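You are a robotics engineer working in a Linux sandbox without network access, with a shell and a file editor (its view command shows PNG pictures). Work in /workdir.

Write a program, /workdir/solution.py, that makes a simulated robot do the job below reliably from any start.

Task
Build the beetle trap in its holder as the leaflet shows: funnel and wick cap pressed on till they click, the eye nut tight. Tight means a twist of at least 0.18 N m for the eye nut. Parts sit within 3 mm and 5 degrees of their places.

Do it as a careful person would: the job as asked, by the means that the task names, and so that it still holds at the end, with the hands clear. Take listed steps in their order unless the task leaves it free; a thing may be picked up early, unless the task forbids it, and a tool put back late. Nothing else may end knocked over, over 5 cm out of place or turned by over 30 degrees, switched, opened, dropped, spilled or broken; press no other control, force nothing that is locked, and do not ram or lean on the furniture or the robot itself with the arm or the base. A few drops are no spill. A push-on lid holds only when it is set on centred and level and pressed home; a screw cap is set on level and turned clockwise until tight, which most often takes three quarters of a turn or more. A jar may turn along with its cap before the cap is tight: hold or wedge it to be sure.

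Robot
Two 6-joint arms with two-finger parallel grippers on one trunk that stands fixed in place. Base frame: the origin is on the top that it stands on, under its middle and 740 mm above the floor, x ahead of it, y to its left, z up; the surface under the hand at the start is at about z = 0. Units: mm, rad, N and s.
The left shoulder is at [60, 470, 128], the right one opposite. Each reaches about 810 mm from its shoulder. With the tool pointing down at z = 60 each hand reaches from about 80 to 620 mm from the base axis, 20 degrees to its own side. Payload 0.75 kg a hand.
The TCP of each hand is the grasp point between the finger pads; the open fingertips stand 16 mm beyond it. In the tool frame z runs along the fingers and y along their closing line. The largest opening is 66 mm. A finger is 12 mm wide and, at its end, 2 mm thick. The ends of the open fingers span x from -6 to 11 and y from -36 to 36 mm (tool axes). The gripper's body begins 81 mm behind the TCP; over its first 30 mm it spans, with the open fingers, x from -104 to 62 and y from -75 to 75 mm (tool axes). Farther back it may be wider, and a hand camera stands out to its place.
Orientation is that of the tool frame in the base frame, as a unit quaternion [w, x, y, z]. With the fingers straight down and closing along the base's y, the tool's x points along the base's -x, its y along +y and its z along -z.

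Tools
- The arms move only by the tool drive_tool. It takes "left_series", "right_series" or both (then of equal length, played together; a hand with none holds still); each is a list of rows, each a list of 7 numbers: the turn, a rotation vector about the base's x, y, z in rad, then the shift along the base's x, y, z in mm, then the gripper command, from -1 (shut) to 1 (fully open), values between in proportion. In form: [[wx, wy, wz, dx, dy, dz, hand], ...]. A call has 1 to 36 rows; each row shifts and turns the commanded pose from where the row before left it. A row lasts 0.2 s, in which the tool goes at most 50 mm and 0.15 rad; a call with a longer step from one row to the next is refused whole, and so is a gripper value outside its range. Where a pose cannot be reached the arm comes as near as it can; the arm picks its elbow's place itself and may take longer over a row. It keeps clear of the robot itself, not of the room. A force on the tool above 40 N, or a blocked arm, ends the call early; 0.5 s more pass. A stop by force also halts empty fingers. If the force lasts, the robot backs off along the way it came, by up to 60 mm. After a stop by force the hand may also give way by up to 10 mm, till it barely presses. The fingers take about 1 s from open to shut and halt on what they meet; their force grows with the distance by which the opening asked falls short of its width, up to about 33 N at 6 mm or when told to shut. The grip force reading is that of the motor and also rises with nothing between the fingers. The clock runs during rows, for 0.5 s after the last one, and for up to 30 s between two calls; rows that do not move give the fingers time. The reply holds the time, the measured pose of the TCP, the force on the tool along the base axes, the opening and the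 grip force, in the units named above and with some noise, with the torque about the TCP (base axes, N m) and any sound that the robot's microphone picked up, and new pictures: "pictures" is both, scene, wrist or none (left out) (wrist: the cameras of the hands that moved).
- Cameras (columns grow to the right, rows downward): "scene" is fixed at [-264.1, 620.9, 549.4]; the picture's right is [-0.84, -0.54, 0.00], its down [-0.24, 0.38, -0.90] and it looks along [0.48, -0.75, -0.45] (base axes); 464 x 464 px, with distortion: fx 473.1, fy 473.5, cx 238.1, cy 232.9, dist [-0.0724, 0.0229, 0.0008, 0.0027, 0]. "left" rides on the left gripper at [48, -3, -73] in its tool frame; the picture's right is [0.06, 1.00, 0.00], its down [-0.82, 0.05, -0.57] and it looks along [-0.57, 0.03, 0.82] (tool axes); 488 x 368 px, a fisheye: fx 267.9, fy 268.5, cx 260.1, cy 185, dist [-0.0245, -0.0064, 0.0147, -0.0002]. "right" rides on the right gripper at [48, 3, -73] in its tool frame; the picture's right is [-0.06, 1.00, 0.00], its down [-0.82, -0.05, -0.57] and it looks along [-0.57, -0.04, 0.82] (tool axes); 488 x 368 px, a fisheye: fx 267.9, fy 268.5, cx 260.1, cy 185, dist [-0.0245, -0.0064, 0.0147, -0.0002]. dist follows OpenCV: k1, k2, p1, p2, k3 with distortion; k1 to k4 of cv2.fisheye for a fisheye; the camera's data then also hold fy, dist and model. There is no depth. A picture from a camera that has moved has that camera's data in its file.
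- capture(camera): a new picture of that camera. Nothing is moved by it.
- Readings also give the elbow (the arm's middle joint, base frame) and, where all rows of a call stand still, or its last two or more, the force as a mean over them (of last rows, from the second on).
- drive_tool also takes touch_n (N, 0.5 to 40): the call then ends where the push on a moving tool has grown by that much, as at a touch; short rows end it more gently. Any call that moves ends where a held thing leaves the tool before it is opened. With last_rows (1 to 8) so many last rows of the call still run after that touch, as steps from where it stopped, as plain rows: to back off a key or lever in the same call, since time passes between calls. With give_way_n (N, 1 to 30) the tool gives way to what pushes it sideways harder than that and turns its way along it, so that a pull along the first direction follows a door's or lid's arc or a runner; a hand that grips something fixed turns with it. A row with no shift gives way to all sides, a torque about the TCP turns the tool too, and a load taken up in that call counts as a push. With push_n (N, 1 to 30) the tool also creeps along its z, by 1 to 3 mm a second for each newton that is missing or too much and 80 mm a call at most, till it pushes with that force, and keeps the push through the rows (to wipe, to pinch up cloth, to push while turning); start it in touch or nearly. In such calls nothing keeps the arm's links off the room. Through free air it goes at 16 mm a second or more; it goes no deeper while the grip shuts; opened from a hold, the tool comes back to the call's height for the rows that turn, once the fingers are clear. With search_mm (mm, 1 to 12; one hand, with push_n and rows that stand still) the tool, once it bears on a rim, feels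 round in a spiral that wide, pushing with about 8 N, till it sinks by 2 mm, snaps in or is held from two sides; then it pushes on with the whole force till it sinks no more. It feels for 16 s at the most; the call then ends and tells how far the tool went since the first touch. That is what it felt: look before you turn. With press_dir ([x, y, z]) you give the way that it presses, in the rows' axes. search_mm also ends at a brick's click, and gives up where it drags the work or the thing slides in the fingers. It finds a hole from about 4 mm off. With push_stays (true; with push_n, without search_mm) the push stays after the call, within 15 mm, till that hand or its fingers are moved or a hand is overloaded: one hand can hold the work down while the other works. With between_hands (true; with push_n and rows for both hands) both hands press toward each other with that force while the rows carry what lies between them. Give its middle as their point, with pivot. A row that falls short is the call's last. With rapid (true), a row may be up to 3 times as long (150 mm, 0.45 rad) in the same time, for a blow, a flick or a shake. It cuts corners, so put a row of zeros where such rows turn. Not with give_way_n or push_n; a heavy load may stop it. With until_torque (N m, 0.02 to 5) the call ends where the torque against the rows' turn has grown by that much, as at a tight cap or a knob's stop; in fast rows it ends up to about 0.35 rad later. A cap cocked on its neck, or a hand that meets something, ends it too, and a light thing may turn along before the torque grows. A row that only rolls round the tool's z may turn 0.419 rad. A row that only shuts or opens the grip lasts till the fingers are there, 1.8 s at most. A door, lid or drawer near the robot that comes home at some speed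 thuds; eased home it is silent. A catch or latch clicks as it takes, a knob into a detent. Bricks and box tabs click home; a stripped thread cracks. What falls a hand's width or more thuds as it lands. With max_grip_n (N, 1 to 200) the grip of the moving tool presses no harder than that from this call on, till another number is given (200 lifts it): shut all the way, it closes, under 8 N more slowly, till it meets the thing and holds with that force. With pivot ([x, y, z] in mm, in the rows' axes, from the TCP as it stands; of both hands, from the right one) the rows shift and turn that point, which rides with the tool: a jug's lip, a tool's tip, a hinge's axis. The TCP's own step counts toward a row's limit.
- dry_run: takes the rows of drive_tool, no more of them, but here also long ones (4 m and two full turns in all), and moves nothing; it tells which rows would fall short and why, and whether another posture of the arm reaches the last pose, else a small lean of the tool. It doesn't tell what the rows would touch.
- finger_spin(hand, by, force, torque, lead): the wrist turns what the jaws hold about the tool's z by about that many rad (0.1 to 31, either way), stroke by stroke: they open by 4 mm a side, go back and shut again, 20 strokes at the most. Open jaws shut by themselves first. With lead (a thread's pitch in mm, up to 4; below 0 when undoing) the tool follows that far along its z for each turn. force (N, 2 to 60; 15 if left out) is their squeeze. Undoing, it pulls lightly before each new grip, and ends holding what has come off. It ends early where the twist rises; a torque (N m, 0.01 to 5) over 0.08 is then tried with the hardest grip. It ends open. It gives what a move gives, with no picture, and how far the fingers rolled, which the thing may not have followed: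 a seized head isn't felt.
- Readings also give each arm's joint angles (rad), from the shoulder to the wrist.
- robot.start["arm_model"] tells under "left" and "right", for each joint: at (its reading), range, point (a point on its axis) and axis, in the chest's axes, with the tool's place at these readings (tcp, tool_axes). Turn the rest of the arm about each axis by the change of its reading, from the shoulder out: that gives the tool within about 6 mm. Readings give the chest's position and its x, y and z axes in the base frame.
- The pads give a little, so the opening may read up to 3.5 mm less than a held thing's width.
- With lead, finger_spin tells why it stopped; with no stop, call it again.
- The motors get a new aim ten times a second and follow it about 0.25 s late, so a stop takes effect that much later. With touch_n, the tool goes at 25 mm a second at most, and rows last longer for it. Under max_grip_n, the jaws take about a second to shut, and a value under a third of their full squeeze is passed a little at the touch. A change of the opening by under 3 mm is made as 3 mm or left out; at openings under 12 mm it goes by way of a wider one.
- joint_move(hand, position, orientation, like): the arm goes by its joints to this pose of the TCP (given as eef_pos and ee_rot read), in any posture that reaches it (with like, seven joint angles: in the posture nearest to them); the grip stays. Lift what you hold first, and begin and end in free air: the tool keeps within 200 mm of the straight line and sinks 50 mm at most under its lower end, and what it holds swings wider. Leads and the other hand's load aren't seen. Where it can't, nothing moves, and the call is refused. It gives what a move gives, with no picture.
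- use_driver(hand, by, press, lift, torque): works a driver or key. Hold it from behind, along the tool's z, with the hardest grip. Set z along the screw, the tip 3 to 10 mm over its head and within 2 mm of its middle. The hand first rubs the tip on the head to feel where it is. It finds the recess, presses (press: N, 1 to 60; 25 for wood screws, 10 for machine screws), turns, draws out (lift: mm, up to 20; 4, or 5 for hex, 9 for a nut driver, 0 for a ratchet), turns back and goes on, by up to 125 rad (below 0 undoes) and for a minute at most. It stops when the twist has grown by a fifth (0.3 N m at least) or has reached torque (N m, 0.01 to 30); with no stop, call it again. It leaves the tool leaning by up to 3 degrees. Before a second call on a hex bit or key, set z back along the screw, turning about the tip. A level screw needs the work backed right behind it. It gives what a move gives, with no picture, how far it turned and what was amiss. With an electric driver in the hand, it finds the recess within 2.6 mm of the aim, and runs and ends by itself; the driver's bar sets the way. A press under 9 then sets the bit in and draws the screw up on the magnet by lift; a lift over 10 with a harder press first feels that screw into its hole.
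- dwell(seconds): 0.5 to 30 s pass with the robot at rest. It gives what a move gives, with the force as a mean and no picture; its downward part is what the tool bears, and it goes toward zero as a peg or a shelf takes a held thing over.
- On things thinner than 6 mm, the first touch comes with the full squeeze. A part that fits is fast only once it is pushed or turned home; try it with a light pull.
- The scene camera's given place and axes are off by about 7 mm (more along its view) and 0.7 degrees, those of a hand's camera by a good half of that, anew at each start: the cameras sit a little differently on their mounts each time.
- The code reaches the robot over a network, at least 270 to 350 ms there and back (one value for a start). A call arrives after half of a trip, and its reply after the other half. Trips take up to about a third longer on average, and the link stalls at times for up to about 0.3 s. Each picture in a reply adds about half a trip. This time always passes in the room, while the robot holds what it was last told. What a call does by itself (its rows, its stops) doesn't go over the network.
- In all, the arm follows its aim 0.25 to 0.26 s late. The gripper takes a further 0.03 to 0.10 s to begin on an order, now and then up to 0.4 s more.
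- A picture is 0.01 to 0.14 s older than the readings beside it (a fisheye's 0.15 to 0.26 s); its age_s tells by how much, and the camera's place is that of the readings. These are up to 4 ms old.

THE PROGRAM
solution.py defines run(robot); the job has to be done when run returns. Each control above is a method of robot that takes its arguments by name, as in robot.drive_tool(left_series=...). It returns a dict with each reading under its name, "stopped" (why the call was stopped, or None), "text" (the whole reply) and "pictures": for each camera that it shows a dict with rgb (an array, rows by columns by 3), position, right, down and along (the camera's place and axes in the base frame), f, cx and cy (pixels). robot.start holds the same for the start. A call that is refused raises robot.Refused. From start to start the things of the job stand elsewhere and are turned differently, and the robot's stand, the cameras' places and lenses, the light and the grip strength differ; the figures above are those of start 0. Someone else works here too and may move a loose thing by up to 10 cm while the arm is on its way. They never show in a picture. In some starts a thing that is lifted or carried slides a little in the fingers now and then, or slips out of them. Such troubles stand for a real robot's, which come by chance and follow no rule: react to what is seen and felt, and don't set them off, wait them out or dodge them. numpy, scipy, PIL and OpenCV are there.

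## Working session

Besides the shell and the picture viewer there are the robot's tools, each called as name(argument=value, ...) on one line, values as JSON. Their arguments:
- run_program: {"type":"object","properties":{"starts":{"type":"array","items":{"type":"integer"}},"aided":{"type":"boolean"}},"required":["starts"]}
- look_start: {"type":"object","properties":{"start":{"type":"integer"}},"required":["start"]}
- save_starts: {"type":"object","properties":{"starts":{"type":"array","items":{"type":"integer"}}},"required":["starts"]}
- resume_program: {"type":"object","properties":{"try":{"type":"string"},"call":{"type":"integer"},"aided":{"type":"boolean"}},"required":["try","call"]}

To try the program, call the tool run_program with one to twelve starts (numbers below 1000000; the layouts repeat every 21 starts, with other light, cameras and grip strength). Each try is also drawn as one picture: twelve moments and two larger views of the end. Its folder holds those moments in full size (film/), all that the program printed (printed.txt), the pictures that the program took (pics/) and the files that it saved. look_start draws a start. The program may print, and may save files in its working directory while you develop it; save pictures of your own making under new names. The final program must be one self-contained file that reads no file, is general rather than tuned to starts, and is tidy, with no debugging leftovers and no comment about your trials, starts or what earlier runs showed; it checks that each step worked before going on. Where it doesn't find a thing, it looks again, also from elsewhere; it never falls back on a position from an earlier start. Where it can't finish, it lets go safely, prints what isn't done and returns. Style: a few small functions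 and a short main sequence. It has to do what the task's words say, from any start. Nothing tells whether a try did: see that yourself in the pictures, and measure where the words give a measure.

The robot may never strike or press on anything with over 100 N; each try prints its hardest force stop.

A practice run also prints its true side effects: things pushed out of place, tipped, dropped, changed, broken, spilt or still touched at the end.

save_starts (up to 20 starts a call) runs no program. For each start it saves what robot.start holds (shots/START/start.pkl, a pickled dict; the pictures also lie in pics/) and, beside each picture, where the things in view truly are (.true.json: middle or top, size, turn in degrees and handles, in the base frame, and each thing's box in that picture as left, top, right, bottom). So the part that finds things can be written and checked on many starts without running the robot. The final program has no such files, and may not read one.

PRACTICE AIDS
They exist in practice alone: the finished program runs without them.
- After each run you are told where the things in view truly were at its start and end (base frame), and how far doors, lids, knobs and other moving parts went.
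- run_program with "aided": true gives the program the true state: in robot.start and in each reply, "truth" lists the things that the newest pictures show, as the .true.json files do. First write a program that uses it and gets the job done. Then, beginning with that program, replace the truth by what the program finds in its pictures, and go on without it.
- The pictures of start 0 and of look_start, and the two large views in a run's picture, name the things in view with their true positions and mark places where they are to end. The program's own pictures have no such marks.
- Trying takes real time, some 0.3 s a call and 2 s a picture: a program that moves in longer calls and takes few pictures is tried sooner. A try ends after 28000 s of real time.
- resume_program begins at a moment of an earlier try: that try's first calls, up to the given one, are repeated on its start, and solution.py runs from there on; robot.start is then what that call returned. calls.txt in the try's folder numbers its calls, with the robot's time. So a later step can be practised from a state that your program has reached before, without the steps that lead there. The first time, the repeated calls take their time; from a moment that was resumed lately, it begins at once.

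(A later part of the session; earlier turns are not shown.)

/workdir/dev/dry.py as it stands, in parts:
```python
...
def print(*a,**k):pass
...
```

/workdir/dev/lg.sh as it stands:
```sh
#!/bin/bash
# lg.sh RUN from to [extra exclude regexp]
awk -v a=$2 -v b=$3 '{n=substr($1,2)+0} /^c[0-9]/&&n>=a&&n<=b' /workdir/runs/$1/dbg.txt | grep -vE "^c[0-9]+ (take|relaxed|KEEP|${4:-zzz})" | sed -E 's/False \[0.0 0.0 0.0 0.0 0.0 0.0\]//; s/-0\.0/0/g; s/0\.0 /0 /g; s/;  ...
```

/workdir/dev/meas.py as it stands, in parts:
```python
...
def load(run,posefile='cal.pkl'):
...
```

run_program(starts=[21,22,23,24,25,26,27,28,30,31], aided=true)

```text
start 21: the program ran to its end; ended at 1631 s after 573 calls; force stops 0; side effects: none; picture: runs/037_start21/film.png
truly, at the start (base frame, mm): catch jar middle [63.0, 135.0, 38.0], turned 152.0 degrees; drain strainer middle [400.0, 70.0, 29.0], turned 140.0 degrees; trap fin middle [269.0, 228.0, 70.0], turned -9.0 degrees; trap fin middle [261.0, 183.0, 70.0], turned -9.0 degrees; trap fin middle [254.0, 139.0, 70.0], turned -9.0 degrees; trap fin middle [247.0, 94.0, 70.0], turned -9.0 degrees; trap roof middle [361.0, -419.0, 12.0], turned 63.0 degrees; lure vial middle [365.0, 201.0, 30.0], turned -74.0 degrees; trap funnel middle [372.0, -161.0, 77.0], turned 162.0 degrees; eye nut middle [265.0, -270.0, 8.0], turned -174.0 degrees; wick cap middle [201.0, -330.0, 10.0], turned -147.0 degrees; fin rack middle [234.0, 165.0, 22.0], turned -99.0 degrees; trap leaflet middle [624.0, -81.0, 133.0], turned -90.0 degrees
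truly, at the end (base frame, mm): catch jar middle [290.0, -40.0, 46.0], turned -91.0 degrees; trap fin middle [290.0, -80.0, 179.0], turned -91.0 degrees; trap fin middle [250.0, -39.0, 179.0], turned 179.0 degrees; trap fin middle [290.0, 0.0, 179.0], turned 89.0 degrees; trap fin middle [330.0, -41.0, 179.0], turned -1.0 degrees; trap roof middle [290.0, -40.0, 247.0], turned -91.0 degrees; trap funnel middle [290.0, -40.0, 174.0], turned 179.0 degrees; eye nut middle [290.0, -40.0, 284.0], turned 98.0 degrees; wick cap middle [201.0, -330.0, 10.0], turned -147.0 degrees; fin rack middle [234.0, 166.0, 22.0], turned -99.0 degrees
the hand missed the nut; trying again
the nut is not tight; trying again
the nut does not show on the stud; trying again
the nut does not show on the stud; trying again
the nut does not show on the stud; trying again
the nut does not show on the stud; trying again
the nut does not show on the stud
Stopped: giving up
Not fitted: nut, vial, cap

start 22: the program ran to its end; ended at 1655 s after 528 calls; force stops 0; side effects: none; picture: runs/037_start22/film.png
truly, at the start (base frame, mm): catch jar middle [341.0, 88.0, 38.0], turned 120.0 degrees; drain strainer middle [244.0, 20.0, 29.0], turned 43.0 degrees; trap fin middle [192.0, 272.0, 70.0], turned 17.0 degrees; trap fin middle [205.0, 228.0, 70.0], turned 17.0 degrees; trap fin middle [218.0, 185.0, 70.0], turned 17.0 degrees; trap fin middle [231.0, 142.0, 70.0], turned 17.0 degrees; trap roof middle [359.0, -546.0, 12.0], turned -149.0 degrees; lure vial middle [89.0, -76.0, 30.0], turned -81.0 degrees; trap funnel middle [248.0, -216.0, 77.0], turned 24.0 degrees; eye nut middle [-32.0, -315.0, 8.0], turned -123.0 degrees; wick cap middle [231.0, -385.0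, 10.0], turned 23.0 degrees; trap leaflet middle [482.0, -185.0, 133.0], turned -85.0 degrees; fin rack middle [189.0, 200.0, 22.0], turned -73.0 degrees
truly, at the end (base frame, mm): catch jar middle [240.0, -90.0, 46.0], turned 89.0 degrees; trap fin middle [240.0, -130.0, 179.0], turned -90.0 degrees; trap fin middle [200.0, -89.0, 179.0], turned 179.0 degrees; trap fin middle [241.0, -50.0, 179.0], turned 89.0 degrees; trap fin middle [280.0, -90.0, 179.0], turned -1.0 degrees; trap roof middle [240.0, -90.0, 247.0], turned -91.0 degrees; lure vial middle [210.0, -119.0, 237.0], turned 111.0 degrees; trap funnel middle [240.0, -90.0, 174.0], turned -1.0 degrees; eye nut middle [240.0, -90.0, 284.0], turned -169.0 degrees; wick cap middle [210.0, -119.0, 267.0], turned -161.0 degrees; fin rack middle [189.0, 199.0, 22.0], turned -73.0 degrees; trap leaflet middle [482.0, -185.0, 133.0], turned -85.0 degrees
The trap is built.

start 23: the program ran to its end; ended at 2424 s after 748 calls; force stops 0; side effects: none; picture: runs/037_start23/film.png
truly, at the start (base frame, mm): catch jar middle [174.0, -129.0, 38.0], turned 69.0 degrees; drain strainer middle [359.0, 244.0, 29.0], turned -9.0 degrees; trap fin middle [331.0, 122.0, 70.0], turned 2.0 degrees; trap fin middle [332.0, 77.0, 70.0], turned 2.0 degrees; trap fin middle [334.0, 32.0, 70.0], turned 2.0 degrees; trap fin middle [335.0, -13.0, 70.0], turned 2.0 degrees; trap roof middle [304.0, -524.0, 12.0], turned -41.0 degrees; lure vial middle [105.0, -19.0, 30.0], turned -98.0 degrees; trap funnel middle [290.0, -310.0, 99.0], turned -90.0 degrees; eye nut middle [467.0, -287.0, 8.0], turned 43.0 degrees; wick cap middle [163.0, -321.0, 10.0], turned 110.0 degrees
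truly, at the end (base frame, mm): catch jar middle [291.0, -140.0, 46.0], turned 90.0 degrees; drain strainer middle [291.0, -140.0, 41.0], turned 1.0 degrees; trap fin middle [420.0, -309.0, 56.0], turned 106.0 degrees; trap fin middle [432.0, -329.0, 106.0], turned 89.0 degrees; trap fin middle [443.0, -378.0, 86.0], turned -72.0 degrees; trap roof middle [367.0, -362.0, 80.0], turned 108.0 degrees; lure vial middle [259.0, -438.0, 12.0], turned -14.0 degrees; trap funnel middle [437.0, -343.0, 71.0], turned 108.0 degrees; eye nut middle [331.0, -371.0, 84.0], turned 29.0 degrees; wick cap middle [253.0, -230.0, 11.0], turned 3.0 degrees
the roof does not show as it should in the hand; trying again
the cap does not show as it should in the hand; trying again
the right arm finds no free way; trying again
the right arm finds no free way; trying again
the cap was let go; trying again
the cap is not to be seen; trying again
the cap is not to be seen; trying again
the cap is not to be seen
Stopped: giving up
Not fitted: cap

start 24: the program ran to its end; ended at 2215 s after 688 calls; force stops 0; side effects: none; picture: runs/037_start24/film.png
truly, at the start (base frame, mm): catch jar middle [138.0, 282.0, 38.0], turned 58.0 degrees; drain strainer middle [403.0, 235.0, 29.0], turned 92.0 degrees; trap fin middle [308.0, 230.0, 70.0], turned -3.0 degrees; trap fin middle [306.0, 185.0, 70.0], turned -3.0 degrees; trap fin middle [304.0, 140.0, 70.0], turned -3.0 degrees; trap fin middle [302.0, 95.0, 70.0], turned -3.0 degrees; trap roof middle [288.0, -394.0, 12.0], turned 100.0 degrees; lure vial middle [372.0, 0.0, 30.0], turned -58.0 degrees; trap funnel middle [152.0, -46.0, 77.0], turned 151.0 degrees; eye nut middle [408.0, -200.0, 8.0], turned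 133.0 degrees; wick cap middle [152.0, -349.0, 10.0], turned 2.0 degrees; fin rack middle [281.0, 163.0, 22.0], turned -93.0 degrees; trap leaflet middle [576.0, 77.0, 133.0], turned -91.0 degrees
truly, at the end (base frame, mm): catch jar middle [310.0, -47.0, 76.0], turned 68.0 degrees; trap fin middle [425.0, -125.0, 53.0], turned -111.0 degrees; trap fin middle [427.0, -116.0, 108.0], turned -112.0 degrees; trap fin middle [446.0, -65.0, 101.0], turned 70.0 degrees; trap fin middle [444.0, -72.0, 45.0], turned 71.0 degrees; trap roof middle [498.0, -117.0, 79.0], turned -110.0 degrees; lure vial middle [253.0, -145.0, 12.0], turned 12.0 degrees; trap funnel middle [430.0, -92.0, 78.0], turned -112.0 degrees; wick cap middle [152.0, -349.0, 10.0], turned 2.0 degrees; fin rack middle [281.0, 164.0, 22.0], turned -93.0 degrees
the vial does not show as it should in the hand; trying again
the vial does not show as it should in the hand; trying again
the vial does not show as it should in the hand; trying again
the vial is not where it was; trying again
the vial does not show as it should in the hand; trying again
the vial was let go; trying again
no hand can bring the vial to its place
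Stopped: giving up
Not fitted: vial, cap

start 25: the program ran to its end; ended at 1801 s after 617 calls; force stops 0; side effects: none; picture: runs/037_start25/film.png
truly, at the start (base frame, mm): catch jar middle [150.0, -62.0, 38.0], turned -49.0 degrees; drain strainer middle [391.0, -234.0, 29.0], turned 94.0 degrees; trap fin middle [308.0, 172.0, 70.0], turned -27.0 degrees; trap fin middle [287.0, 132.0, 70.0], turned -27.0 degrees; trap fin middle [267.0, 91.0, 70.0], turned -27.0 degrees; trap fin middle [247.0, 51.0, 70.0], turned -27.0 degrees; trap roof middle [356.0, -613.0, 12.0], turned 30.0 degrees; lure vial middle [409.0, 54.0, 30.0], turned -53.0 degrees; trap funnel middle [16.0, -216.0, 77.0], turned 156.0 degrees; eye nut middle [331.0, -328.0, 8.0], turned 71.0 degrees; wick cap middle [409.0, -359.0, 10.0], turned 132.0 degrees; trap leaflet middle [589.0, -197.0, 133.0], turned -100.0 degrees; fin rack middle [256.0, 122.0, 22.0], turned -117.0 degrees
truly, at the end (base frame, mm): catch jar middle [290.0, -140.0, 46.0], turned -91.0 degrees; trap fin middle [306.0, 169.0, 70.0], turned -26.0 degrees; trap fin middle [286.0, 130.0, 70.0], turned -27.0 degrees; trap fin middle [414.0, -458.0, 33.0], turned -34.0 degrees; trap fin middle [330.0, -141.0, 179.0], turned -1.0 degrees; trap roof middle [356.0, -613.0, 12.0], turned 30.0 degrees; lure vial middle [409.0, 54.0, 30.0], turned -53.0 degrees; trap funnel middle [290.0, -140.0, 174.0], turned -91.0 degrees; eye nut middle [331.0, -328.0, 8.0], turned 71.0 degrees; wick cap middle [409.0, -359.0, 10.0], turned 132.0 degrees; fin rack middle [254.0, 119.0, 22.0], turned -117.0 degrees
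the strainer does not go in; trying again
the strainer does not go in; trying again
the left arm was stopped on its way; trying again
the fin 2 does not sit as it should; trying again
the right arm was stopped on its way; trying again
the fin 2 does not show as it should in the hand; trying again
the fin 2 is not where it was; trying again
the fin 2 is not to be seen; trying again
the fin 2 is not to be seen; trying again
the fin 2 is not to be seen
Stopped: giving up
Not fitted: fin 2, fin 3, fin 4, roof, nut, vial, cap

start 26: the program ran to its end; ended at 1694 s after 540 calls; force stops 0; side effects: none; picture: runs/037_start26/film.png
truly, at the start (base frame, mm): catch jar middle [108.0, -156.0, 38.0], turned -155.0 degrees; drain strainer middle [103.0, -69.0, 29.0], turned -78.0 degrees; trap fin middle [327.0, 184.0, 70.0], turned -12.0 degrees; trap fin middle [317.0, 141.0, 70.0], turned -12.0 degrees; trap fin middle [308.0, 97.0, 70.0], turned -12.0 degrees; trap fin middle [298.0, 53.0, 70.0], turned -12.0 degrees; trap roof middle [323.0, -400.0, 12.0], turned 81.0 degrees; lure vial middle [166.0, 108.0, 30.0], turned -24.0 degrees; trap funnel middle [403.0, -207.0, 77.0], turned -74.0 degrees; eye nut middle [145.0, -239.0, 8.0], turned -17.0 degrees; wick cap middle [234.0, -599.0, 10.0], turned -23.0 degrees; trap leaflet middle [635.0, -143.0, 133.0], turned -100.0 degrees; fin rack middle [289.0, 124.0, 22.0], turned -102.0 degrees
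truly, at the end (base frame, mm): catch jar middle [291.0, -139.0, 46.0], turned -90.0 degrees; trap fin middle [290.0, -179.0, 179.0], turned -90.0 degrees; trap fin middle [251.0, -139.0, 179.0], turned 179.0 degrees; trap fin middle [291.0, -99.0, 179.0], turned 89.0 degrees; trap fin middle [331.0, -140.0, 179.0], turned 0.0 degrees; trap roof middle [291.0, -139.0, 247.0], turned -90.0 degrees; lure vial middle [260.0, -169.0, 237.0], turned -164.0 degrees; trap funnel middle [291.0, -139.0, 174.0], turned -90.0 degrees; eye nut middle [291.0, -139.0, 284.0], turned -168.0 degrees; wick cap middle [260.0, -169.0, 267.0], turned -76.0 degrees; fin rack middle [289.0, 123.0, 22.0], turned -102.0 degrees
The trap is built.

start 27: the program ran to its end; ended at 1893 s after 604 calls; force stops 0; side effects: none; picture: runs/037_start27/film.png
truly, at the start (base frame, mm): catch jar middle [166.0, -38.0, 38.0], turned 152.0 degrees; drain strainer middle [437.0, -287.0, 29.0], turned 54.0 degrees; trap fin middle [337.0, 169.0, 70.0], turned 23.0 degrees; trap fin middle [355.0, 127.0, 70.0], turned 23.0 degrees; trap fin middle [372.0, 86.0, 70.0], turned 23.0 degrees; trap fin middle [390.0, 44.0, 70.0], turned 23.0 degrees; trap roof middle [367.0, -545.0, 12.0], turned -119.0 degrees; lure vial middle [453.0, -177.0, 30.0], turned -136.0 degrees; trap funnel middle [169.0, -208.0, 77.0], turned 144.0 degrees; eye nut middle [170.0, -326.0, 8.0], turned -142.0 degrees; wick cap middle [193.0, -566.0, 10.0], turned 110.0 degrees; trap leaflet middle [617.0, -174.0, 133.0], turned -95.0 degrees; fin rack middle [341.0, 97.0, 22.0], turned -67.0 degrees
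truly, at the end (base frame, mm): catch jar middle [290.0, -139.0, 46.0], turned 180.0 degrees; trap fin middle [290.0, -178.0, 179.0], turned -90.0 degrees; trap fin middle [250.0, -139.0, 179.0], turned 180.0 degrees; trap fin middle [290.0, -100.0, 179.0], turned 90.0 degrees; trap fin middle [330.0, -139.0, 179.0], turned 0.0 degrees; trap roof middle [290.0, -140.0, 247.0], turned -90.0 degrees; lure vial middle [261.0, -170.0, 237.0], turned -144.0 degrees; trap funnel middle [290.0, -139.0, 174.0], turned -90.0 degrees; eye nut middle [290.0, -139.0, 284.0], turned 161.0 degrees; wick cap middle [261.0, -170.0, 267.0], turned 168.0 degrees
the fin 2 is not where it was; trying again
The trap is built.

start 28: the program ran to its end; ended at 2293 s after 660 calls; force stops 2, the hardest at 40 N; side effects: none; picture: runs/037_start28/film.png
truly, at the start (base frame, mm): catch jar middle [405.0, 216.0, 38.0], turned -41.0 degrees; drain strainer middle [354.0, -201.0, 29.0], turned -22.0 degrees; trap fin middle [183.0, 207.0, 70.0], turned -12.0 degrees; trap fin middle [174.0, 162.0, 70.0], turned -12.0 degrees; trap fin middle [165.0, 118.0, 70.0], turned -12.0 degrees; trap fin middle [156.0, 74.0, 70.0], turned -12.0 degrees; trap roof middle [362.0, -457.0, 12.0], turned 93.0 degrees; lure vial middle [288.0, 104.0, 30.0], turned 103.0 degrees; trap funnel middle [229.0, -210.0, 77.0], turned 7.0 degrees; eye nut middle [369.0, -71.0, 8.0], turned 172.0 degrees; wick cap middle [185.0, -103.0, 10.0], turned 69.0 degrees; fin rack middle [146.0, 145.0, 22.0], turned -102.0 degrees; trap leaflet middle [601.0, -154.0, 133.0], turned -86.0 degrees
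truly, at the end (base frame, mm): catch jar middle [291.0, -41.0, 46.0], turned -90.0 degrees; drain strainer middle [291.0, -41.0, 41.0], turned -180.0 degrees; trap fin middle [183.0, 207.0, 70.0], turned -11.0 degrees; trap fin middle [174.0, 163.0, 70.0], turned -11.0 degrees; trap fin middle [165.0, 119.0, 70.0], turned -11.0 degrees; trap fin middle [470.0, -190.0, 46.0], turned 7.0 degrees; trap roof middle [362.0, -457.0, 12.0], turned 93.0 degrees; lure vial middle [288.0, 104.0, 30.0], turned 103.0 degrees; trap funnel middle [462.0, 22.0, 78.0], turned 129.0 degrees; eye nut middle [427.0, 115.0, 9.0], turned -11.0 degrees; wick cap middle [185.0, -103.0, 10.0], turned 69.0 degrees; fin rack middle [146.0, 146.0, 22.0], turned -101.0 degrees
no hand can bring the nut to its place; trying again
the funnel does not show as it should in the hand; trying again
the funnel does not show as it should in the hand; trying again
the funnel does not show as it should in the hand; trying again
the funnel is not where it was; trying again
the fin 1 does not show as it should in the hand; trying again
the fin 1 does not show as it should in the hand; trying again
the fin 1 does not show as it should in the hand; trying again
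the fin 1 is not where it was; trying again
the fin 1 is not to be seen; trying again
the fin 1 is not to be seen; trying again
the fin 1 is not to be seen
Stopped: giving up
Not fitted: fin 1, fin 2, fin 3, fin 4, roof, nut, vial, cap

start 30: the program ran to its end; ended at 1487 s after 509 calls; force stops 0; side effects: none; picture: runs/037_start30/film.png
truly, at the start (base frame, mm): catch jar middle [190.0, -19.0, 38.0], turned -56.0 degrees; drain strainer middle [429.0, -190.0, 29.0], turned -130.0 degrees; trap fin middle [432.0, 126.0, 70.0], turned -34.0 degrees; trap fin middle [408.0, 89.0, 70.0], turned -34.0 degrees; trap fin middle [383.0, 51.0, 70.0], turned -34.0 degrees; trap fin middle [358.0, 14.0, 70.0], turned -34.0 degrees; trap roof middle [261.0, -488.0, 12.0], turned 71.0 degrees; lure vial middle [144.0, 227.0, 30.0], turned 122.0 degrees; trap funnel middle [106.0, -222.0, 77.0], turned 3.0 degrees; eye nut middle [268.0, -320.0, 8.0], turned 0.0 degrees; wick cap middle [234.0, -237.0, 10.0], turned 151.0 degrees; fin rack middle [375.0, 83.0, 22.0], turned -124.0 degrees; trap leaflet middle [639.0, -139.0, 133.0], turned -78.0 degrees
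truly, at the end (base frame, mm): catch jar middle [288.0, -137.0, 74.0], turned -41.0 degrees; trap fin middle [262.0, -167.0, 207.0], turned -131.0 degrees; trap fin middle [258.0, -111.0, 207.0], turned 139.0 degrees; trap fin middle [313.0, -108.0, 207.0], turned 49.0 degrees; trap fin middle [317.0, -163.0, 207.0], turned -41.0 degrees; trap roof middle [288.0, -137.0, 275.0], turned -132.0 degrees; lure vial middle [144.0, 227.0, 30.0], turned 122.0 degrees; trap funnel middle [288.0, -137.0, 202.0], turned -41.0 degrees; eye nut middle [288.0, -137.0, 312.0], turned 145.0 degrees; wick cap middle [234.0, -237.0, 10.0], turned 151.0 degrees
the hand missed the nut; trying again
the nut does not show on the stud; trying again
the nut does not show on the stud; trying again
the nut does not show on the stud; trying again
the nut does not show on the stud; trying again
the nut does not show on the stud; trying again
the nut does not show on the stud
Stopped: giving up
Not fitted: nut, vial, cap

start 31: the program ran to its end; ended at 1751 s after 570 calls; force stops 1, the hardest at 40 N; side effects: none; picture: runs/037_start31/film.png
truly, at the start (base frame, mm): catch jar middle [403.0, 284.0, 38.0], turned 170.0 degrees; drain strainer middle [182.0, -33.0, 29.0], turned 134.0 degrees; trap fin middle [203.0, 228.0, 70.0], turned -11.0 degrees; trap fin middle [195.0, 183.0, 70.0], turned -11.0 degrees; trap fin middle [187.0, 139.0, 70.0], turned -11.0 degrees; trap fin middle [178.0, 95.0, 70.0], turned -11.0 degrees; trap roof middle [333.0, -397.0, 12.0], turned -74.0 degrees; lure vial middle [274.0, -47.0, 38.0], turned 29.0 degrees; trap funnel middle [248.0, -158.0, 78.0], turned 165.0 degrees; eye nut middle [111.0, -331.0, 8.0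], turned -114.0 degrees; wick cap middle [166.0, -185.0, 10.0], turned 132.0 degrees; fin rack middle [167.0, 166.0, 22.0], turned -101.0 degrees; trap leaflet middle [613.0, -19.0, 133.0], turned -86.0 degrees
truly, at the end (base frame, mm): catch jar middle [290.0, -40.0, 46.0], turned -179.0 degrees; trap fin middle [290.0, -79.0, 179.0], turned -90.0 degrees; trap fin middle [250.0, -40.0, 179.0], turned -179.0 degrees; trap fin middle [289.0, -1.0, 179.0], turned 91.0 degrees; trap fin middle [330.0, -39.0, 179.0], turned 1.0 degrees; trap roof middle [290.0, -40.0, 247.0], turned -90.0 degrees; lure vial middle [261.0, -70.0, 237.0], turned -157.0 degrees; trap funnel middle [290.0, -40.0, 174.0], turned -90.0 degrees; eye nut middle [290.0, -40.0, 284.0], turned 88.0 degrees; wick cap middle [166.0, -186.0, 10.0], turned 132.0 degrees; fin rack middle [167.0, 167.0, 22.0], turned -101.0 degrees
the hand missed the nut; trying again
the hand missed the nut; trying again
the hand missed the nut; trying again
the vial does not sit as it should; trying again
no hand can bring the vial to its place; trying again
no hand can bring the vial to its place; trying again
no hand can bring the vial to its place; trying again
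no hand can bring the vial to its place; trying again
no hand can bring the vial to its place; trying again
no hand can bring the vial to its place
Stopped: giving up
Not fitted: vial, cap
```

```bash
cd /workdir; for s in 21 22 23 24 25 26 27 28 30 31; do echo "$s: $(grep -E 'CHECKPOINT' runs/037_start$s/dbg.txt | awk '{printf "%s@%s ",$3,$1}') $(grep CHECKPOINT runs/037_start$s/dbg.txt | tail -1 | cut -d' ' -f4-)"; done; dev/lg.sh 037_start21 395 540 "follow|moves|measured"
```

```text
21: found@c56 jar@c87 strainer@c125 funnel@c156 fin1@c224 fin2@c257 fin3@c320 fin4@c367 roof@c404  t=1145 real=1361 cpu=134
22: found@c56 jar@c85 strainer@c120 funnel@c152 fin1@c196 fin2@c229 fin3@c275 fin4@c322 roof@c357 nut@c463 vial@c495 cap@c525  t=1630 real=2005 cpu=190
23: found@c56 jar@c84 strainer@c133 funnel@c163 fin1@c196 fin2@c231 fin3@c278 fin4@c324 roof@c361 nut@c478 vial@c511  t=1514 real=1908 cpu=189
24: found@c56 jar@c87 strainer@c121 funnel@c154 fin1@c221 fin2@c255 fin3@c289 fin4@c332 roof@c367 nut@c507  t=1521 real=1907 cpu=169
25: found@c56 jar@c87 strainer@c337 funnel@c370 fin1@c403  t=1082 real=1413 cpu=195
26: found@c56 jar@c86 strainer@c125 funnel@c157 fin1@c201 fin2@c234 fin3@c280 fin4@c327 roof@c364 nut@c470 vial@c504 cap@c536  t=1664 real=1978 cpu=182
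27: found@c56 jar@c86 strainer@c122 funnel@c154 fin1@c212 fin2@c303 fin3@c352 fin4@c396 roof@c432 nut@c541 vial@c572 cap@c602  t=1874 real=2191 cpu=202
28: found@c56 jar@c115 strainer@c152 funnel@c412  t=1384 real=1914 cpu=314
30: found@c56 jar@c86 strainer@c122 funnel@c154 fin1@c198 fin2@c246 fin3@c292 fin4@c336 roof@c372  t=1061 real=1288 cpu=132
31: found@c56 jar@c102 strainer@c137 funnel@c168 fin1@c238 fin2@c271 fin3@c305 fin4@c350 roof@c389 nut@c529  t=1570 real=1991 cpu=174
c396 press 4 [-0.3 -1.2 1.1 -0.3 0.2 -0.2] [1.0 1.5 2.5]
c404 #32 check roof 79 58 44 58 0 0 [1.0 1.8 -1.1 -0.5 0 0.8] E<-5 1 -1 t0 y0> E<-5 1 -1 t0 y1> 0s
c404 CHECKPOINT roof t=1145 real=1361 cpu=134
c407 #33 recheck nut 80 [0.6 -0.3 -0.6 0 -0.4 0.2] E<-4 1 -0 t-0 y0> 0s
c412 grip nut 18.20 20.00 33.10
c421 #34 sight nut 59 71 [0.4 0.1 0.4 -0.8 0.3 0.0] E<-6 2 -1 t0 y0> E<-5 1 -1 t0 y0> 2s
c429 #35 sight nut 64 79 [-0.3 -0.6 0 0 0 0.5] E<-6 -0 -1 t-0 y-0> E<-5 0 -1 t0 y0> 0s
c436 #36 sight nut 66 74 [0 -0.1 -0.1 0.3 -0.4 -0.2] E<-6 0 -1 t-0 y0> E<-5 1 -1 t0 y0> 0s
c441 press 4 [0.4 0.8 0.7 0 0.2 0.3] [2.2 1.3 9.6]
c448 #37 check nut 66 80 [0.3 -0.1 0 0.2 0.5 -0.8] E<-5 0 -1 t0 y-1> E<-6 0 -1 t0 y0> 0s
c455 #38 find_eye nut 51 82 [-1.0 0.8 0.3 -0.2 -0.2 0.1] E<-6 1 -2 t0 y-1> E<-7 1 -1 t0 y1> 0s
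c455 eye [0.1 -0.1 0.1 -0.1 0 -0.6]
c458 grip 17.90 [-0.3 0.4 -0.3 0.1 0.2 0.0] 0.00 [-2.0 -4.1 0.0]
c459 twist 177.92 [0.6 -0.4 -1.0] 0.01 [-6.0 -11.6 -2.7] 17.90
c462 #39 find_eye nut 54 79 [0 0.2 0.3 0.1 -0.2 -2.2] E<-7 1 -2 t0 y-0> E<-7 1 -1 t0 y0> 0s
c462 eye [0.1 -0.3 -0.3 0 0.4 179.4]
c464 grip 17.90 [0.7 -0.1 -0.9 -0.8 0.1 -0.4] 0.02 [-0.9 -3.2 -0.4]
c465 twist 177.83 [0.7 0.4 -1.6] 0.00 [3.8 8.0 9.9] 17.90
c468 #40 find_eye nut 52 81 [0.1 0.2 0.2 0.2 -0.2 -2.0] E<-7 1 -1 t0 y1> E<-7 1 -0 t0 y0> 0s
c468 eye [0.2 -0.3 -0.7 -0.3 0 -0.3]
c470 grip 17.90 [0.5 0.7 -1.7 -0.7 0.2 -0.1] 03 [-5.4 -9.9 -0.1]
c471 twist 177.83 [1.1 -0.3 -2.6] 0.03 [4.5 7.5 9.3] 17.90
c474 #41 find_eye nut 52 82 [0.4 0 -0.1 0.1 -0.1 -3.2] E<-7 1 -2 t1 y-1> E<-7 1 -0 t1 y0> 0s
c474 eye [0.1 -0.1 -1.3 -0.1 0.2 178.8]
c476 grip 17.90 [0.3 0.7 -2.0 -0.8 0.1 -0.4] 0.00 [-4.3 -8.5 -0.9]
c477 twist 177.28 [1.1 0.3 -2.7] 0.04 [2.5 4.2 7.4] 17.90
c480 #42 find_eye nut 52 79 [0.2 0 0.2 0 0.1 -1.4] E<-7 1 -1 t1 y1> E<-7 1 -0 t1 y1> 0s
c480 eye [0.1 0.1 -1.6 0.1 0 -0.3]
c483 grip 18.60 [-2.2 -1.9 3.7 0.3 -0.3 0.4] 06 [6.2 14.5 6.9]
c484 twist 177.23 [-3.3 -3.2 7.4] 0.06 [-2.2 -2.8 -9.8] 18.60
c487 #43 find_eye nut 52 81 [-0.2 0.1 -0.2 0 -0.2 0.1] E<-6 2 -2 t1 y-1> E<-7 2 -0 t1 y1> 0s
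c487 eye [0.1 -0.1 -2.3 0 -0.1 -176.7]
c490 grip 18.60 [0.4 0.4 -0.1 -0.1 -0.1 0.1] 02 [-9.9 -17.5 -5.8]
c491 twist 177.54 [0.8 2.9 -0.5] 0.07 [7.2 11.4 14.4] 18.60
c494 #44 find_eye nut 51 78 [-0.4 -0.5 0.3 0 0.1 0.8] E<-7 1 -1 t2 y1> E<-6 1 -0 t2 y1> 0s
c494 eye [0.1 0.1 -2.5 0.1 0 6.7]
c497 grip 18.60 [-1.4 -3.2 5.1 -0.1 -0.1 0.1] 0.03 [11.2 20.4 12.8]
c498 twist 177.25 [-1.8 -3.4 5.5] 0.09 [-3.6 -8.8 -13.5] 18.60
c501 #45 find_eye nut 53 80 [-0.1 0.3 0 -0.1 -0.1 -0.1] E<-7 2 -2 t4 y-0> E<-6 1 -0 t4 y0> 0s
c501 eye [0.1 0 -2.7 0 -0.1 -170.8]
c504 grip 23.90 [-1.6 2.0 -9.1 -0.9 0.5 0.5] 0.08 [-10.3 -18.3 -9.0]
c504 TROUBLE the hand missed the nut
c510 #46 find_eye nut 53 64 [-0.1 0.3 -0.2 -0.2 -0.3 1.6] E<-7 2 -2 t7 y-1> E<-7 1 -1 t7 y-0> 0s
c510 eye [0 -0.3 -2.1 -0.1 -0.3 -170.5]
c513 grip 18.20 [0.8 1.1 -0.6 0 0.1 -0.2] 01 [2.3 6.4 6.7]
c514 twist 177.56 [2.4 0.9 -2.4] 0.08 [8.8 15.0 18.2] 17.90
c517 #47 find_eye nut 55 42 [-0.3 1.2 -0.6 -0.6 -0.7 1.5] E<-8 2 -2 t13 y-1> E<-7 2 -1 t13 y-0> 0s
c517 eye [0 -0.4 -1.5 -0.2 0 11.3]
c519 grip 18.20 [2.2 1.3 -1.9 0.7 0.1 -0.2] 0.01 [-2.7 -4.3 0.5]
c520 STOPPED stopped in row 17 (right hand): the torque grew by the amount asked
c520 twist 71.82 [3.6 1.6 -2.1] -0.23 [3.0 6.0 6.4] 17.90
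c521 STOPPED stopped in row 6 (right hand): the torque grew by the amount asked
c521 twist 3.78 [4.6 1.3 -2.2] 0.00 [6.3 11.4 9.3] 17.90
c524 EVENT jar truly off by [-0.8 1.5 -25.4] tilt 0
c524 EVENT strainer truly off by [-1.0 1.6 -25.7] tilt 0
c524 #48 find_eye nut 28 28 [-0.3 1.4 0.5 0.1 -0.1 -6.1] E<-8 4 -3 t22 y-37> E<-7 4 -1 t22 y-1> 0s
c524 eye [-0.3 -0.4 1.6 0.1 0.1 -61.6]
c528 EVENT funnel truly off by [2.3 -2.8 -21.5] tilt 0
c528 EVENT jar truly off by [-6.5 -1.8 -68.3] tilt 0
c528 EVENT strainer truly off by [-6.9 -1.7 -69.8] tilt 0
c530 #49 check nut 41 17 [0.4 -0.7 -0.4 0 0.6 8.8] E<-8 4 -3 t37 y-22> E<-8 4 -1 t37 y-0> 1s
c539 #50 check nut 31 16 [-1.4 -1.6 -1.5 -1.7 -2.0 12.7] E<-9 3 -4 t38 y-19> E<-10 3 -0 t37 y-1> 3s
c539 TROUBLE the nut is not tight
```

```bash
cd /workdir && export OMP_NUM_THREADS=1 OPENBLAS_NUM_THREADS=1 && python - <<'E'
import pickle,glob,numpy as np
for s in (21,22,23,24,25,26,27,28,30,31):
    out=[]
    for f in sorted(glob.glob(f'runs/037_start{s}/show_*.pkl')):
        d=pickle.load(open(f,'rb'));e=max((abs(t[3][:3,:3]@t[3][:3,:3].T-np.eye(3)).max(),t[0]) for t in d['things'])
        if e[0]>2e-3:print(s,f[-7:-4],'c%d'%d['call'],e);break
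    else:print(s,'fine',e)
E
dev/lg.sh 037_start25 87 200 "moves|measured"
```

```text
21 043 c487 (np.float64(0.0026231580266331544), 'strainer')
22 043 c466 (np.float64(0.0031133938205109013), 'strainer')
23 045 c472 (np.float64(0.0035764548230686755), 'strainer')
24 045 c493 (np.float64(0.0024307119015236633), 'strainer')
25 036 c370 (np.float64(0.003129142938253615), 'strainer')
26 042 c470 (np.float64(0.0024664930438823562), 'strainer')
27 046 c544 (np.float64(0.004367697392614778), 'strainer')
28 fine (np.float64(1.7696128673527767e-08), 'strainer')
30 fine (np.float64(0.0008832840513812723), 'strainer')
31 046 c507 (np.float64(0.00207761769806758), 'strainer')
c87 #4 check jar 80 77 [-0.1 1.3 -0.6 0.4 0.6 -0.2] E<3 2 -1 t0 y-0>  0s
c87 CHECKPOINT jar t=244 real=540 cpu=92
c91 #5 recheck strainer 80 [-0.8 -0.9 -0.5 -0.1 -0.1 -0.4] E<1 2 -1 t0 y1> 0s
c96 grip strainer 8.40 9.40 32.90
c102 #6 sight strainer 52 74 [-0.1 -1.5 1.7 -0.3 -0.3 0.1] E<3 1 0 t1 y-10> E<3 1 -1 t1 y0> 1s
c103 follow [0 0 81.0] [0.1 1.1 -1.1 0 -0.1 -0.1]
c104 follow [0 0 78.0] [0.3 0.4 0.5 -0.3 -0.2 0.1]
c105 follow [0 0 75.0] [0.4 0.2 0.5 -0.1 0 0.1]
c106 follow [0 0 65.0] [1.6 -2.3 7.1 -0.6 -0.7 -0.2]
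c110 #7 sight strainer 54 78 [-0.9 1.0 -0.7 3.5 0.9 0.1] E<1 2 -0 t1 y-13> E<2 1 -1 t0 y1> 1s
c118 #8 sight strainer 55 77 [1.0 -2.1 1.3 -2.7 -0.8 0.3] E<3 -0 0 t2 y-14> E<3 1 -1 t1 y0> 2s
c119 follow [0 0 81.0] [0.7 0.6 -0.3 -0.2 0.2 0.3]
c120 follow [0 0 78.0] [1.1 0.9 1.5 0.1 0 0.1]
c121 follow [0 0 75.0] [-0.5 0 -1.7 0 -0.1 -0.1]
c122 follow [0 0 65.0] [1.0 -0.9 8.4 -0.3 -0.5 -0.1]
c128 #9 sight strainer 55 81 [-0.3 1.6 -1.2 1.3 -0.7 0.5] E<2 1 -0 t2 y-16> E<2 0 -1 t0 y1> 1s
c133 #10 sight strainer 54 82 [0.1 -0.7 0.4 -1.9 0.4 0] E<2 1 -0 t1 y-16> E<2 0 -0 t0 y1> 1s
c134 follow [1.0 1.0 81.0] [-0.1 -0.9 -0.9 -0.3 0.3 -0.3]
c135 follow [1.0 1.0 78.0] [0.2 0.1 0.3 0.1 0 0.1]
c136 follow [1.0 1.0 75.0] [-1.2 0.2 -0.5 0.1 0.1 0.1]
c137 follow [1.0 1.0 65.0] [1.9 -0.4 6.8 -0.2 -1.1 0.0]
c141 #11 sight strainer 57 79 [0.2 -0.1 -0.4 0.5 -0.7 0.2] E<2 2 -1 t2 y-18> E<2 0 -0 t0 y1> 1s
c146 #12 sight strainer 57 80 [-0.1 -0.5 0.8 -2.5 0.6 -0.2] E<2 1 -0 t1 y-17> E<2 0 -0 t0 y1> 1s
c147 follow [-1.0 -1.0 81.0] [-0.5 0.1 0.1 -0.1 0.2 0.1]
c148 follow [-1.0 -1.0 78.0] [0.5 0.6 -1.0 -0.1 -0.3 -0.1]
c149 follow [-1.0 -1.0 75.0] [-0.9 0.9 -2.2 0.4 0.4 -0.3]
c150 follow [-1.0 -1.0 65.0] [2.9 -2.0 6.6 -0.3 -0.5 0]
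c154 #13 sight strainer 55 80 [0.3 -0.6 0.2 -0.6 0.3 0.1] E<2 1 0 t0 y-18> E<2 0 -0 t0 y0> 1s
c162 #14 sight strainer 51 80 [0.3 -0.4 -0.4 0.3 0.3 0] E<2 0 -0 t0 y-19> E<2 1 -1 t0 y0> 2s
c163 follow [1.0 -1.0 81.0] [-0.6 -0.1 0 0.1 0 0.0]
c164 follow [1.0 -1.0 78.0] [0 1.0 1.2 0.1 0 0.0]
c165 follow [1.0 -1.0 75.0] [0.2 -0.3 -0.1 -0.2 0 0]
c166 follow [1.0 -1.0 65.0] [0.8 -0.8 6.9 -0.6 -0.6 -0.1]
c170 #15 sight strainer 45 79 [-0.1 0.2 1.0 0.2 0.7 -0.1] E<3 1 1 t1 y-20> E<2 1 -1 t0 y0> 1s
c179 #16 sight strainer 48 81 [0.1 -0.1 0.2 -1.8 0.5 0.0] E<3 1 1 t0 y-20> E<2 1 -1 t0 y0> 2s
c180 follow [-1.0 1.0 81.0] [0.4 0.4 1.1 -0.3 0.3 0.2]
c181 follow [-1.0 1.0 78.0] [1.3 -0.9 1.7 -0.1 -0.4 0.3]
c182 follow [-1.0 1.0 75.0] [-0.7 0.8 -1.0 0.3 0 -0.2]
c183 follow [-1.0 1.0 65.0] [1.9 -1.5 7.9 -0.1 -0.6 -0.1]
c187 #17 sight strainer 58 78 [-1.1 -0.8 -1.2 0 -0.4 0] E<1 1 -0 t1 y-20> E<2 1 -0 t0 y1> 1s
c188 TROUBLE the strainer does not go in
c200 #18 sight strainer 45 80 [0.4 -1.7 -0.2 -0.9 0.3 0.3] E<2 1 -1 t-0 y-20> E<2 0 -0 t0 y0> 2s
```

```bash
cd /workdir && dev/lg.sh 037_start30 372 470 "follow|moves|measured|eye"; echo; dev/lg.sh 037_start23 324 345 "follow|measured"; echo;  dev/lg.sh 037_start27 212 275 "follow|measured"
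```

```text
c372 #29 check roof 85 46 65 65 0 0 [0.5 -0.3 -0.7 -0.1 0 0] E<-1 1 -1 t0 y0> E<-1 1 -1 t0 y-0> 0s
c372 CHECKPOINT roof t=1061 real=1288 cpu=132
c376 #30 recheck nut 78 [0 1.7 -0.5 0.2 0.1 0.8] E<-1 4 -0 t-0 y0> 0s
c381 grip nut 17.60 20.00 33.20
c390 #31 sight nut 62 81 [0.6 -1.0 2.7 -0.1 -0.6 0.3] E<-1 0 -1 t1 y-0> E<-1 1 -0 t0 y0> 0s
c395 press 4 [0.1 0.5 0.8 0.2 0.2 0.2] [4.0 2.8 11.1]
c402 #32 check nut 64 80 [-0.1 0 0.4 0.4 0.4 0.1] E<-1 1 -0 t1 y1> E<-1 1 -0 t0 y0> 0s
c411 #33 find_eye nut 50 78 [-0.5 -0.3 0.2 0.1 -0.1 -1.3] E<-2 1 -1 t0 y-1> E<-2 1 -0 t0 y0> 0s
c414 grip 17.60 [0 -0.4 -0.6 0 0.1 0.1] 0.01 [9.3 11.7 5.8]
c415 twist 177.44 [-0.4 -0.5 -0.9] 0.10 [2.6 3.6 -0.1] 17.60
c418 #34 find_eye nut 50 80 [-0.6 -0.3 0.5 0.1 0 0.1] E<-1 1 -1 t0 y-1> E<-1 1 -0 t0 y1> 0s
c420 grip 17.60 [-0.4 -1.0 0.1 0 -0.3 0.2] 0.03 [0.5 0.2 0.0]
c421 twist 177.62 [-0.4 -0.6 0] 0.05 [4.4 5.7 -0.7] 17.60
c424 #35 find_eye nut 49 81 [-0.1 -0.2 -0.2 0.1 0.1 0.5] E<-1 0 -1 t0 y-1> E<-1 0 0 t0 y-0> 0s
c426 grip 17.60 [-0.1 -0.8 0.1 0.1 -0.2 0.2] 03 [8.4 10.2 4.1]
c427 twist 177.45 [-1.1 -1.2 0.1] 0.08 [0.7 0.8 0.4] 17.60
c430 #36 find_eye nut 49 80 [-0.3 0 -0.2 -0.1 0 1.2] E<-1 0 -2 t0 y-2> E<-1 0 0 t0 y0> 0s
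c432 grip 18.40 [0 -0.9 0.2 0.1 -0.4 0.7] 0.05 [3.2 3.9 1.0]
c433 twist 152.07 [-0.3 -0.1 0.1] 0.08 [7.1 10.6 3.9] 18.40
c436 #37 find_eye nut 55 80 [0.2 1.0 0.2 -0.2 0.3 0.1] E<-1 1 -1 t0 y-1> E<-1 1 0 t0 y0> 0s
c438 grip 18.40 [0.1 -2.4 0.3 -0.1 -0.4 0.1] 02 [4.7 6.3 1.5]
c439 twist 177.26 [-1.2 -2.2 0.2] 0.06 [2.5 3.5 0.1] 18.40
c442 #38 find_eye nut 57 82 [0.1 0.2 0.1 0.1 0.1 1.1] E<-1 2 -1 t0 y-1> E<-1 1 0 t0 y1> 0s
c444 grip 18.60 [0.5 -1.8 1.7 0.2 -0.5 0.2] 03 [6.5 10.9 7.1]
c445 twist 177.54 [-1.0 -2.2 1.6] 0.09 [-0.3 -1.2 -0.9] 18.60
c448 #39 find_eye nut 58 83 [-0.1 0.3 -0.4 -0.1 0 0.2] E<-1 2 -1 t0 y-1> E<-1 2 -0 t0 y1> 0s
c450 grip 18.60 [0.4 -2.4 1.7 0.3 -0.6 0.1] 0.00 [7.7 10 6.6]
c451 twist 177.47 [-1.8 -3.4 2.4] 0.08 [-0.8 -0.8 0.2] 18.60
c454 #40 find_eye nut 57 80 [0.2 0.1 0 0.1 0.1 1.1] E<-1 2 -2 t0 y-0> E<-1 2 -0 t0 y1> 0s
c456 grip 18.60 [0.3 -1.5 1.3 0.4 -0.7 0.3] 0.04 [7.9 10.4 5.8]
c457 twist 177.01 [-2.0 -3.1 2.5] 0.03 [-5.9 -6.9 -6.0] 18.60
c460 #41 find_eye nut 65 83 [-0.1 0.1 -0.4 -0.1 0 0.4] E<-1 2 -2 t0 y-1> E<-1 2 0 t0 y0> 0s
c462 grip 18.60 [0.5 -1.7 1.0 0.5 -0.8 0.4] 0.00 [6.7 9.9 6.0]
c463 STOPPED stopped in row 23 (right hand): the torque grew by the amount asked
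c463 twist 107.36 [-4.0 -0.7 1.6] 0.11 [0.9 -0.2 0.2] 15.80
c464 STOPPED stopped in row 20 (right hand): the held thing left the tool
c464 twist 32.09 [-5.0 -0.7 1.5] 01 [0.4 0.1 1.8] 0.00
c467 #42 find_eye nut 27 82 [-0.5 -0.1 0.1 0 -0.2 -2.4] E<-2 2 -1 t1 y18> E<-2 2 0 t1 y0> 0s
c470 grip 24.60 [1.3 3.1 -2.4 0 0.3 0.5] 0.02 [5.7 9.5 11.4]
c470 TROUBLE the hand missed the nut

c324 #26 check fin 4 75 65 67 80 77 [0.8 -0.3 -2.0 0 -0.2 -0.2] E<8 -1 -1 t0 y-0> E<8 -1 -2 t0 y0> 0s
c324 CHECKPOINT fin4 t=936 real=1179 cpu=140
c324 moves roof ('right', 0)
c328 #27 recheck roof 73 [-0.8 -0.7 0.8 -0.4 -0.4 0.2] E<7 -0 -0 t0 y-0> 0s
c333 grip roof 31.10 32.00 33.00
c338 #28 sight roof 74 0 0 0 0 0 [0.1 -0.1 0.3 0.1 0 0.1] E<8 0 -0 t0 y0> E<8 -1 -2 t0 y0> 0s
c338 TROUBLE the roof does not show as it should in the hand
c338 moves roof ('right', 0)
c344 #29 sight roof 75 35 0 76 58 74 [1.4 -1.5 -1.2 -0.2 -0.1 -0.5] E<8 -1 -2 t1 y-0> E<8 -1 -2 t0 y-1> 0s

c212 #15 check fin 1 67 70 [-1.7 0.5 0.4 0 0.3 0.2] E<2 1 -0 t0 y-0> E<2 1 -0 t0 y-0> 0s
c212 CHECKPOINT fin1 t=599 real=826 cpu=91
c212 moves fin 2 ('left', 25)
c215 #16 recheck fin 2 38 62 78 47 [-0.1 -0.3 0.1 -0.1 -0.2 -0.1] E<1 1 -0 t0 y0> E<1 2 -0 t0 y0> 1s
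c215 TROUBLE the fin 2 is not where it was
c267 find fin tops 0.55 [355.5 128.1 -0.6] 0.04
c267 moves fin 2 ('left', 25)
c271 #18 recheck fin 2 39 59 79 49 [-0.6 0.5 0.5 -0.2 0 -0.1] E<1 1 -0 t0 y0> E<1 2 -0 t0 y0> 1s
```

```bash
cd /workdir && dev/lg.sh 037_start28 56 85 "follow|measured|find ";  dev/lg.sh 037_start28 152 470 "follow|measured"
```

```text
c56 CHECKPOINT found t=149 real=213 cpu=27
c56 TROUBLE no hand can bring the nut to its place
c56 over table nut left [428.1 138.7 14.2]
c60 EVENT leaflet truly off by [13.6 7.5 0.8] tilt 0
c60 #2 recheck nut 61 [-0.9 -0.2 -0.6 -2.8 -12.4 6.5] E<-5 -1 -1 t1 y0> 0s
c65 grip nut 7.10 6.20 33.10
c68 #3 watch_hold nut 37 [1.3 3.1 0.6 -0.3 0.7 0.0] E<1 -1 -0 t6 y0> 0s
c71 set down [0.6 -1.3 2.9 0.2 -0.9 -0.6]
c73 moves jar ('left', 15)
c75 #4 recheck jar 77 [0.8 0 -0.9 -0.2 -0.5 -0.4] E<-1 -1 -1 t0 y-0> 0s
c80 grip jar 53.00 54.00 17.20
c152 #11 check strainer 39 83 [-0.8 -0.9 0 -0.4 -0.3 0.0] E<-4 1 -1 t1 y-1> E<-3 2 -1 t0 y-0> 1s
c152 CHECKPOINT strainer t=489 real=895 cpu=231
c152 moves funnel ('right', 15)
c155 #12 recheck funnel 75 [0 0.4 0.4 0 0.4 0.1] E<-5 3 -0 t-0 y0> 0s
c160 grip funnel 20.50 20.60 33.20
c169 #13 sight funnel 46 60 [0 0.5 0.3 -1.3 0.5 -0.5] E<-2 5 0 t-11 y0> E<-4 1 -1 t0 y-0> 3s
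c175 sought [-2.4 -1.6 7.3 -2.0 0.7 -0.6]
c178 #14 sight funnel 53 49 [-4.2 -3.3 6.5 -8.8 0.8 0.8] E<-3 1 -0 t-0 y-2> E<-4 0 -1 t1 y-1> 2s
c186 #15 sight funnel 60 85 [10.9 -4.2 -3.4 -9.0 0.6 -0.4] E<-6 2 -0 t0 y0> E<-5 1 -1 t1 y-0> 3s
c192 sought [-2.4 -5.2 8.5 -4.0 0.5 -1.7]
c195 #16 sight funnel 48 84 [-6.8 0.2 0 -3.1 0.4 -0.3] E<-3 1 -1 t0 y-1> E<-4 1 -0 t-0 y-0> 2s
c203 #17 sight funnel 49 59 [-1.0 0 1.1 1.0 -0.4 0.1] E<-2 4 2 t-8 y1> E<-4 1 -1 t2 y-0> 2s
c209 sought [2.4 -4.0 6.5 -2.8 1.5 3.6]
c212 #18 sight funnel 25 54 [0 -4.5 3.0 -6.2 -2.2 0.2] E<-0 -0 -2 t-11 y0> E<-4 1 -1 t1 y-1> 1s
c217 EVENT funnel truly off by [16.1 -4.6 -6.5] tilt 21
c220 #19 sight funnel 24 53 [-2.1 -9.2 8.5 -18.7 -0.4 -0.2] E<-18 -5 15 t-3 y0> E<-5 1 -2 t2 y-0> 2s
c220 TROUBLE the funnel does not show as it should in the hand
c227 moves funnel ('right', 43)
c236 #20 sight funnel 28 68 [-1.3 -4.8 1.6 -11.3 0.7 -0.2] E<-4 -2 1 t-11 y0> E<-5 -0 -1 t1 y-1> 2s
c242 sought [5.2 -8.3 4.0 0.6 1.6 -1.6]
c245 #21 sight funnel 20 36 [2.7 -0.6 9.5 -5.3 -0.6 -0.1] E<-1 0 6 t-17 y0> E<-6 1 -1 t-3 y-1> 1s
c253 #22 sight funnel 16 75 [2.1 -0.2 1.8 -1.1 0.8 -0.3] E<-9 3 -4 t-28 y0> E<-5 1 -1 t1 y-0> 2s
c253 TROUBLE the funnel does not show as it should in the hand
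c260 moves funnel ('right', 55)
c269 #23 sight funnel 45 71 [-1.2 -6.5 4.4 -28.3 1.3 -1.5] E<-7 -3 5 t-6 y0> E<-5 1 -1 t1 y-0> 2s
c276 press 10 [-3.1 -0.6 3.7 -0.3 1.0 0.2] [-2.9 -1.0 14.4]
c277 press 21 [-1.1 -1.6 2.5 0.1 1.2 0.3] [-3.3 2.6 23.9]
c278 press 28 [-1.9 -1.4 1.6 0.4 1.7 0.3] [-4.4 2.7 29.8]
c279 press 34 [-2.6 -1.2 0.7 0.6 2.0 0.4] [-4.3 3.3 35.1]
c283 #24 sight funnel 22 73 [0.7 1.9 -0.2 -6.1 -0.5 -0.4] E<-5 2 -6 t-19 y0> E<-5 0 -1 t-2 y-0> 1s
c293 #25 sight funnel 20 70 [2.7 -0.9 1.4 -8.5 0.2 0] E<-12 3 3 t-18 y0> E<-5 1 -0 t1 y-0> 2s
c293 TROUBLE the funnel does not show as it should in the hand
c300 over table funnel right [229.4 -233.3 0.0]
c304 #26 watch_hold funnel 11 [0.2 0.2 -0.6 -0.3 -0.1 0.0] E<-7 2 -5 t-25 y0> 0s
c307 set down [2.9 0.8 -1.9 0.2 0.5 -0.2]
c309 moves funnel ('right', 15)
c311 EVENT funnel truly off by [-32.4 -46.7 -21.0] tilt 53
c311 #27 recheck funnel 16 [4.1 12.0 -0.1 -0.2 -0.5 4.2] E<36 59 21 t-53 y0> 0s
c311 TROUBLE the funnel is not where it was
c350 #29 shows_at funnel 14 [-1.3 2.5 2.2 0.2 1.7 -2.1] E<31 49 23 t-51 y0> 2s
c350 find funnel 0.61 [222.8 -205.2 17.4] 52.94
c350 moves funnel ('right', 45)
c352 #30 recheck funnel 64 [-2.7 0.6 -0.1 -0.2 -1.1 -3.0] E<-5 4 -0 t-1 y0> 0s
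c357 grip funnel 20.10 20.60 32.80
c366 #31 sight funnel 31 67 [-2.1 -7.0 0.1 -11.0 0.9 -0.7] E<-5 -3 -1 t-9 y0> E<-5 -1 -2 t1 y-0> 3s
c372 sought [-12.4 -0.2 2.3 -3.4 1.7 -1.6]
c375 #32 sight funnel 59 77 [-0.9 -1.6 5.1 -24.6 0.1 -0.9] E<-4 0 -3 t-0 y0> E<-3 0 -2 t-2 y0> 2s
c383 #33 sight funnel 52 73 [1.4 -3.1 1.5 1.9 0.3 0.1] E<-5 -2 -1 t0 y-0> E<-3 1 -1 t1 y0> 3s
c389 sought [1.7 -0.7 5.9 -2.2 1.9 4.1]
c392 #34 sight funnel 60 77 [1.7 1.4 1.2 -1.6 -2.4 0.3] E<-3 1 -1 t-0 y-1> E<-3 1 -1 t-0 y-0> 2s
c399 #35 sight funnel 55 82 [0.3 0.7 1.0 1.1 1.1 -0.4] E<-3 1 0 t-0 y0> E<-3 -0 -0 t1 y-1> 3s
c404 press 10 [-2.4 -5.4 1.7 -0.9 0 0.4] [4.0 2.4 12.1]
c405 SOUND heard: snap
c405 press 21 [-3.3 -6.0 0.4 -0.7 0.1 -0.1] [-2.0 -3.6 23.5]
c412 #36 check funnel 70 79 [0.3 -3.4 0.4 -1.5 -0.2 -0.3] E<-3 1 -1 t0 y-0> E<-4 1 -0 t1 y-0> 0s
c412 CHECKPOINT funnel t=1384 real=1914 cpu=314
c412 moves fin 1 ('left', 89) ('right', 40) ('left', 77) ('right', 25)
c416 #37 recheck fin 1 61 57 62 66 46 [0.7 -0.1 0.4 -0.2 0.2 0] E<-2 2 -1 t0 y-0> E<-2 2 -1 t0 y-0> 1s
c421 grip fin 1 1.90 3.00 33.30
c426 #38 recheck fin 1 77 [-0.2 0.6 1.0 0.7 0.2 0.3] E<-3 -0 0 t-1 y0> 0s
c431 grip fin 1 2.20 3.00 32.90
c438 #39 recheck fin 1 83 [0.9 -3.0 1.6 0.4 -0.2 0.1] E<-3 -1 -1 t-0 y0> 0s
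c443 grip fin 1 1.90 3.00 33.50
c449 #40 recheck fin 1 58 [0 3.1 2.0 0.1 0.5 -0.6] E<-2 3 -1 t-1 y0> 0s
c454 grip fin 1 1.90 3.00 32.70
c467 #41 sight fin 1 73 47 [-3.5 -1.7 -2.9 -0.3 0.6 -0.6] E<-6 -0 -1 t-0 y-1> E<-7 1 -2 t-1 y-1> 0s
```

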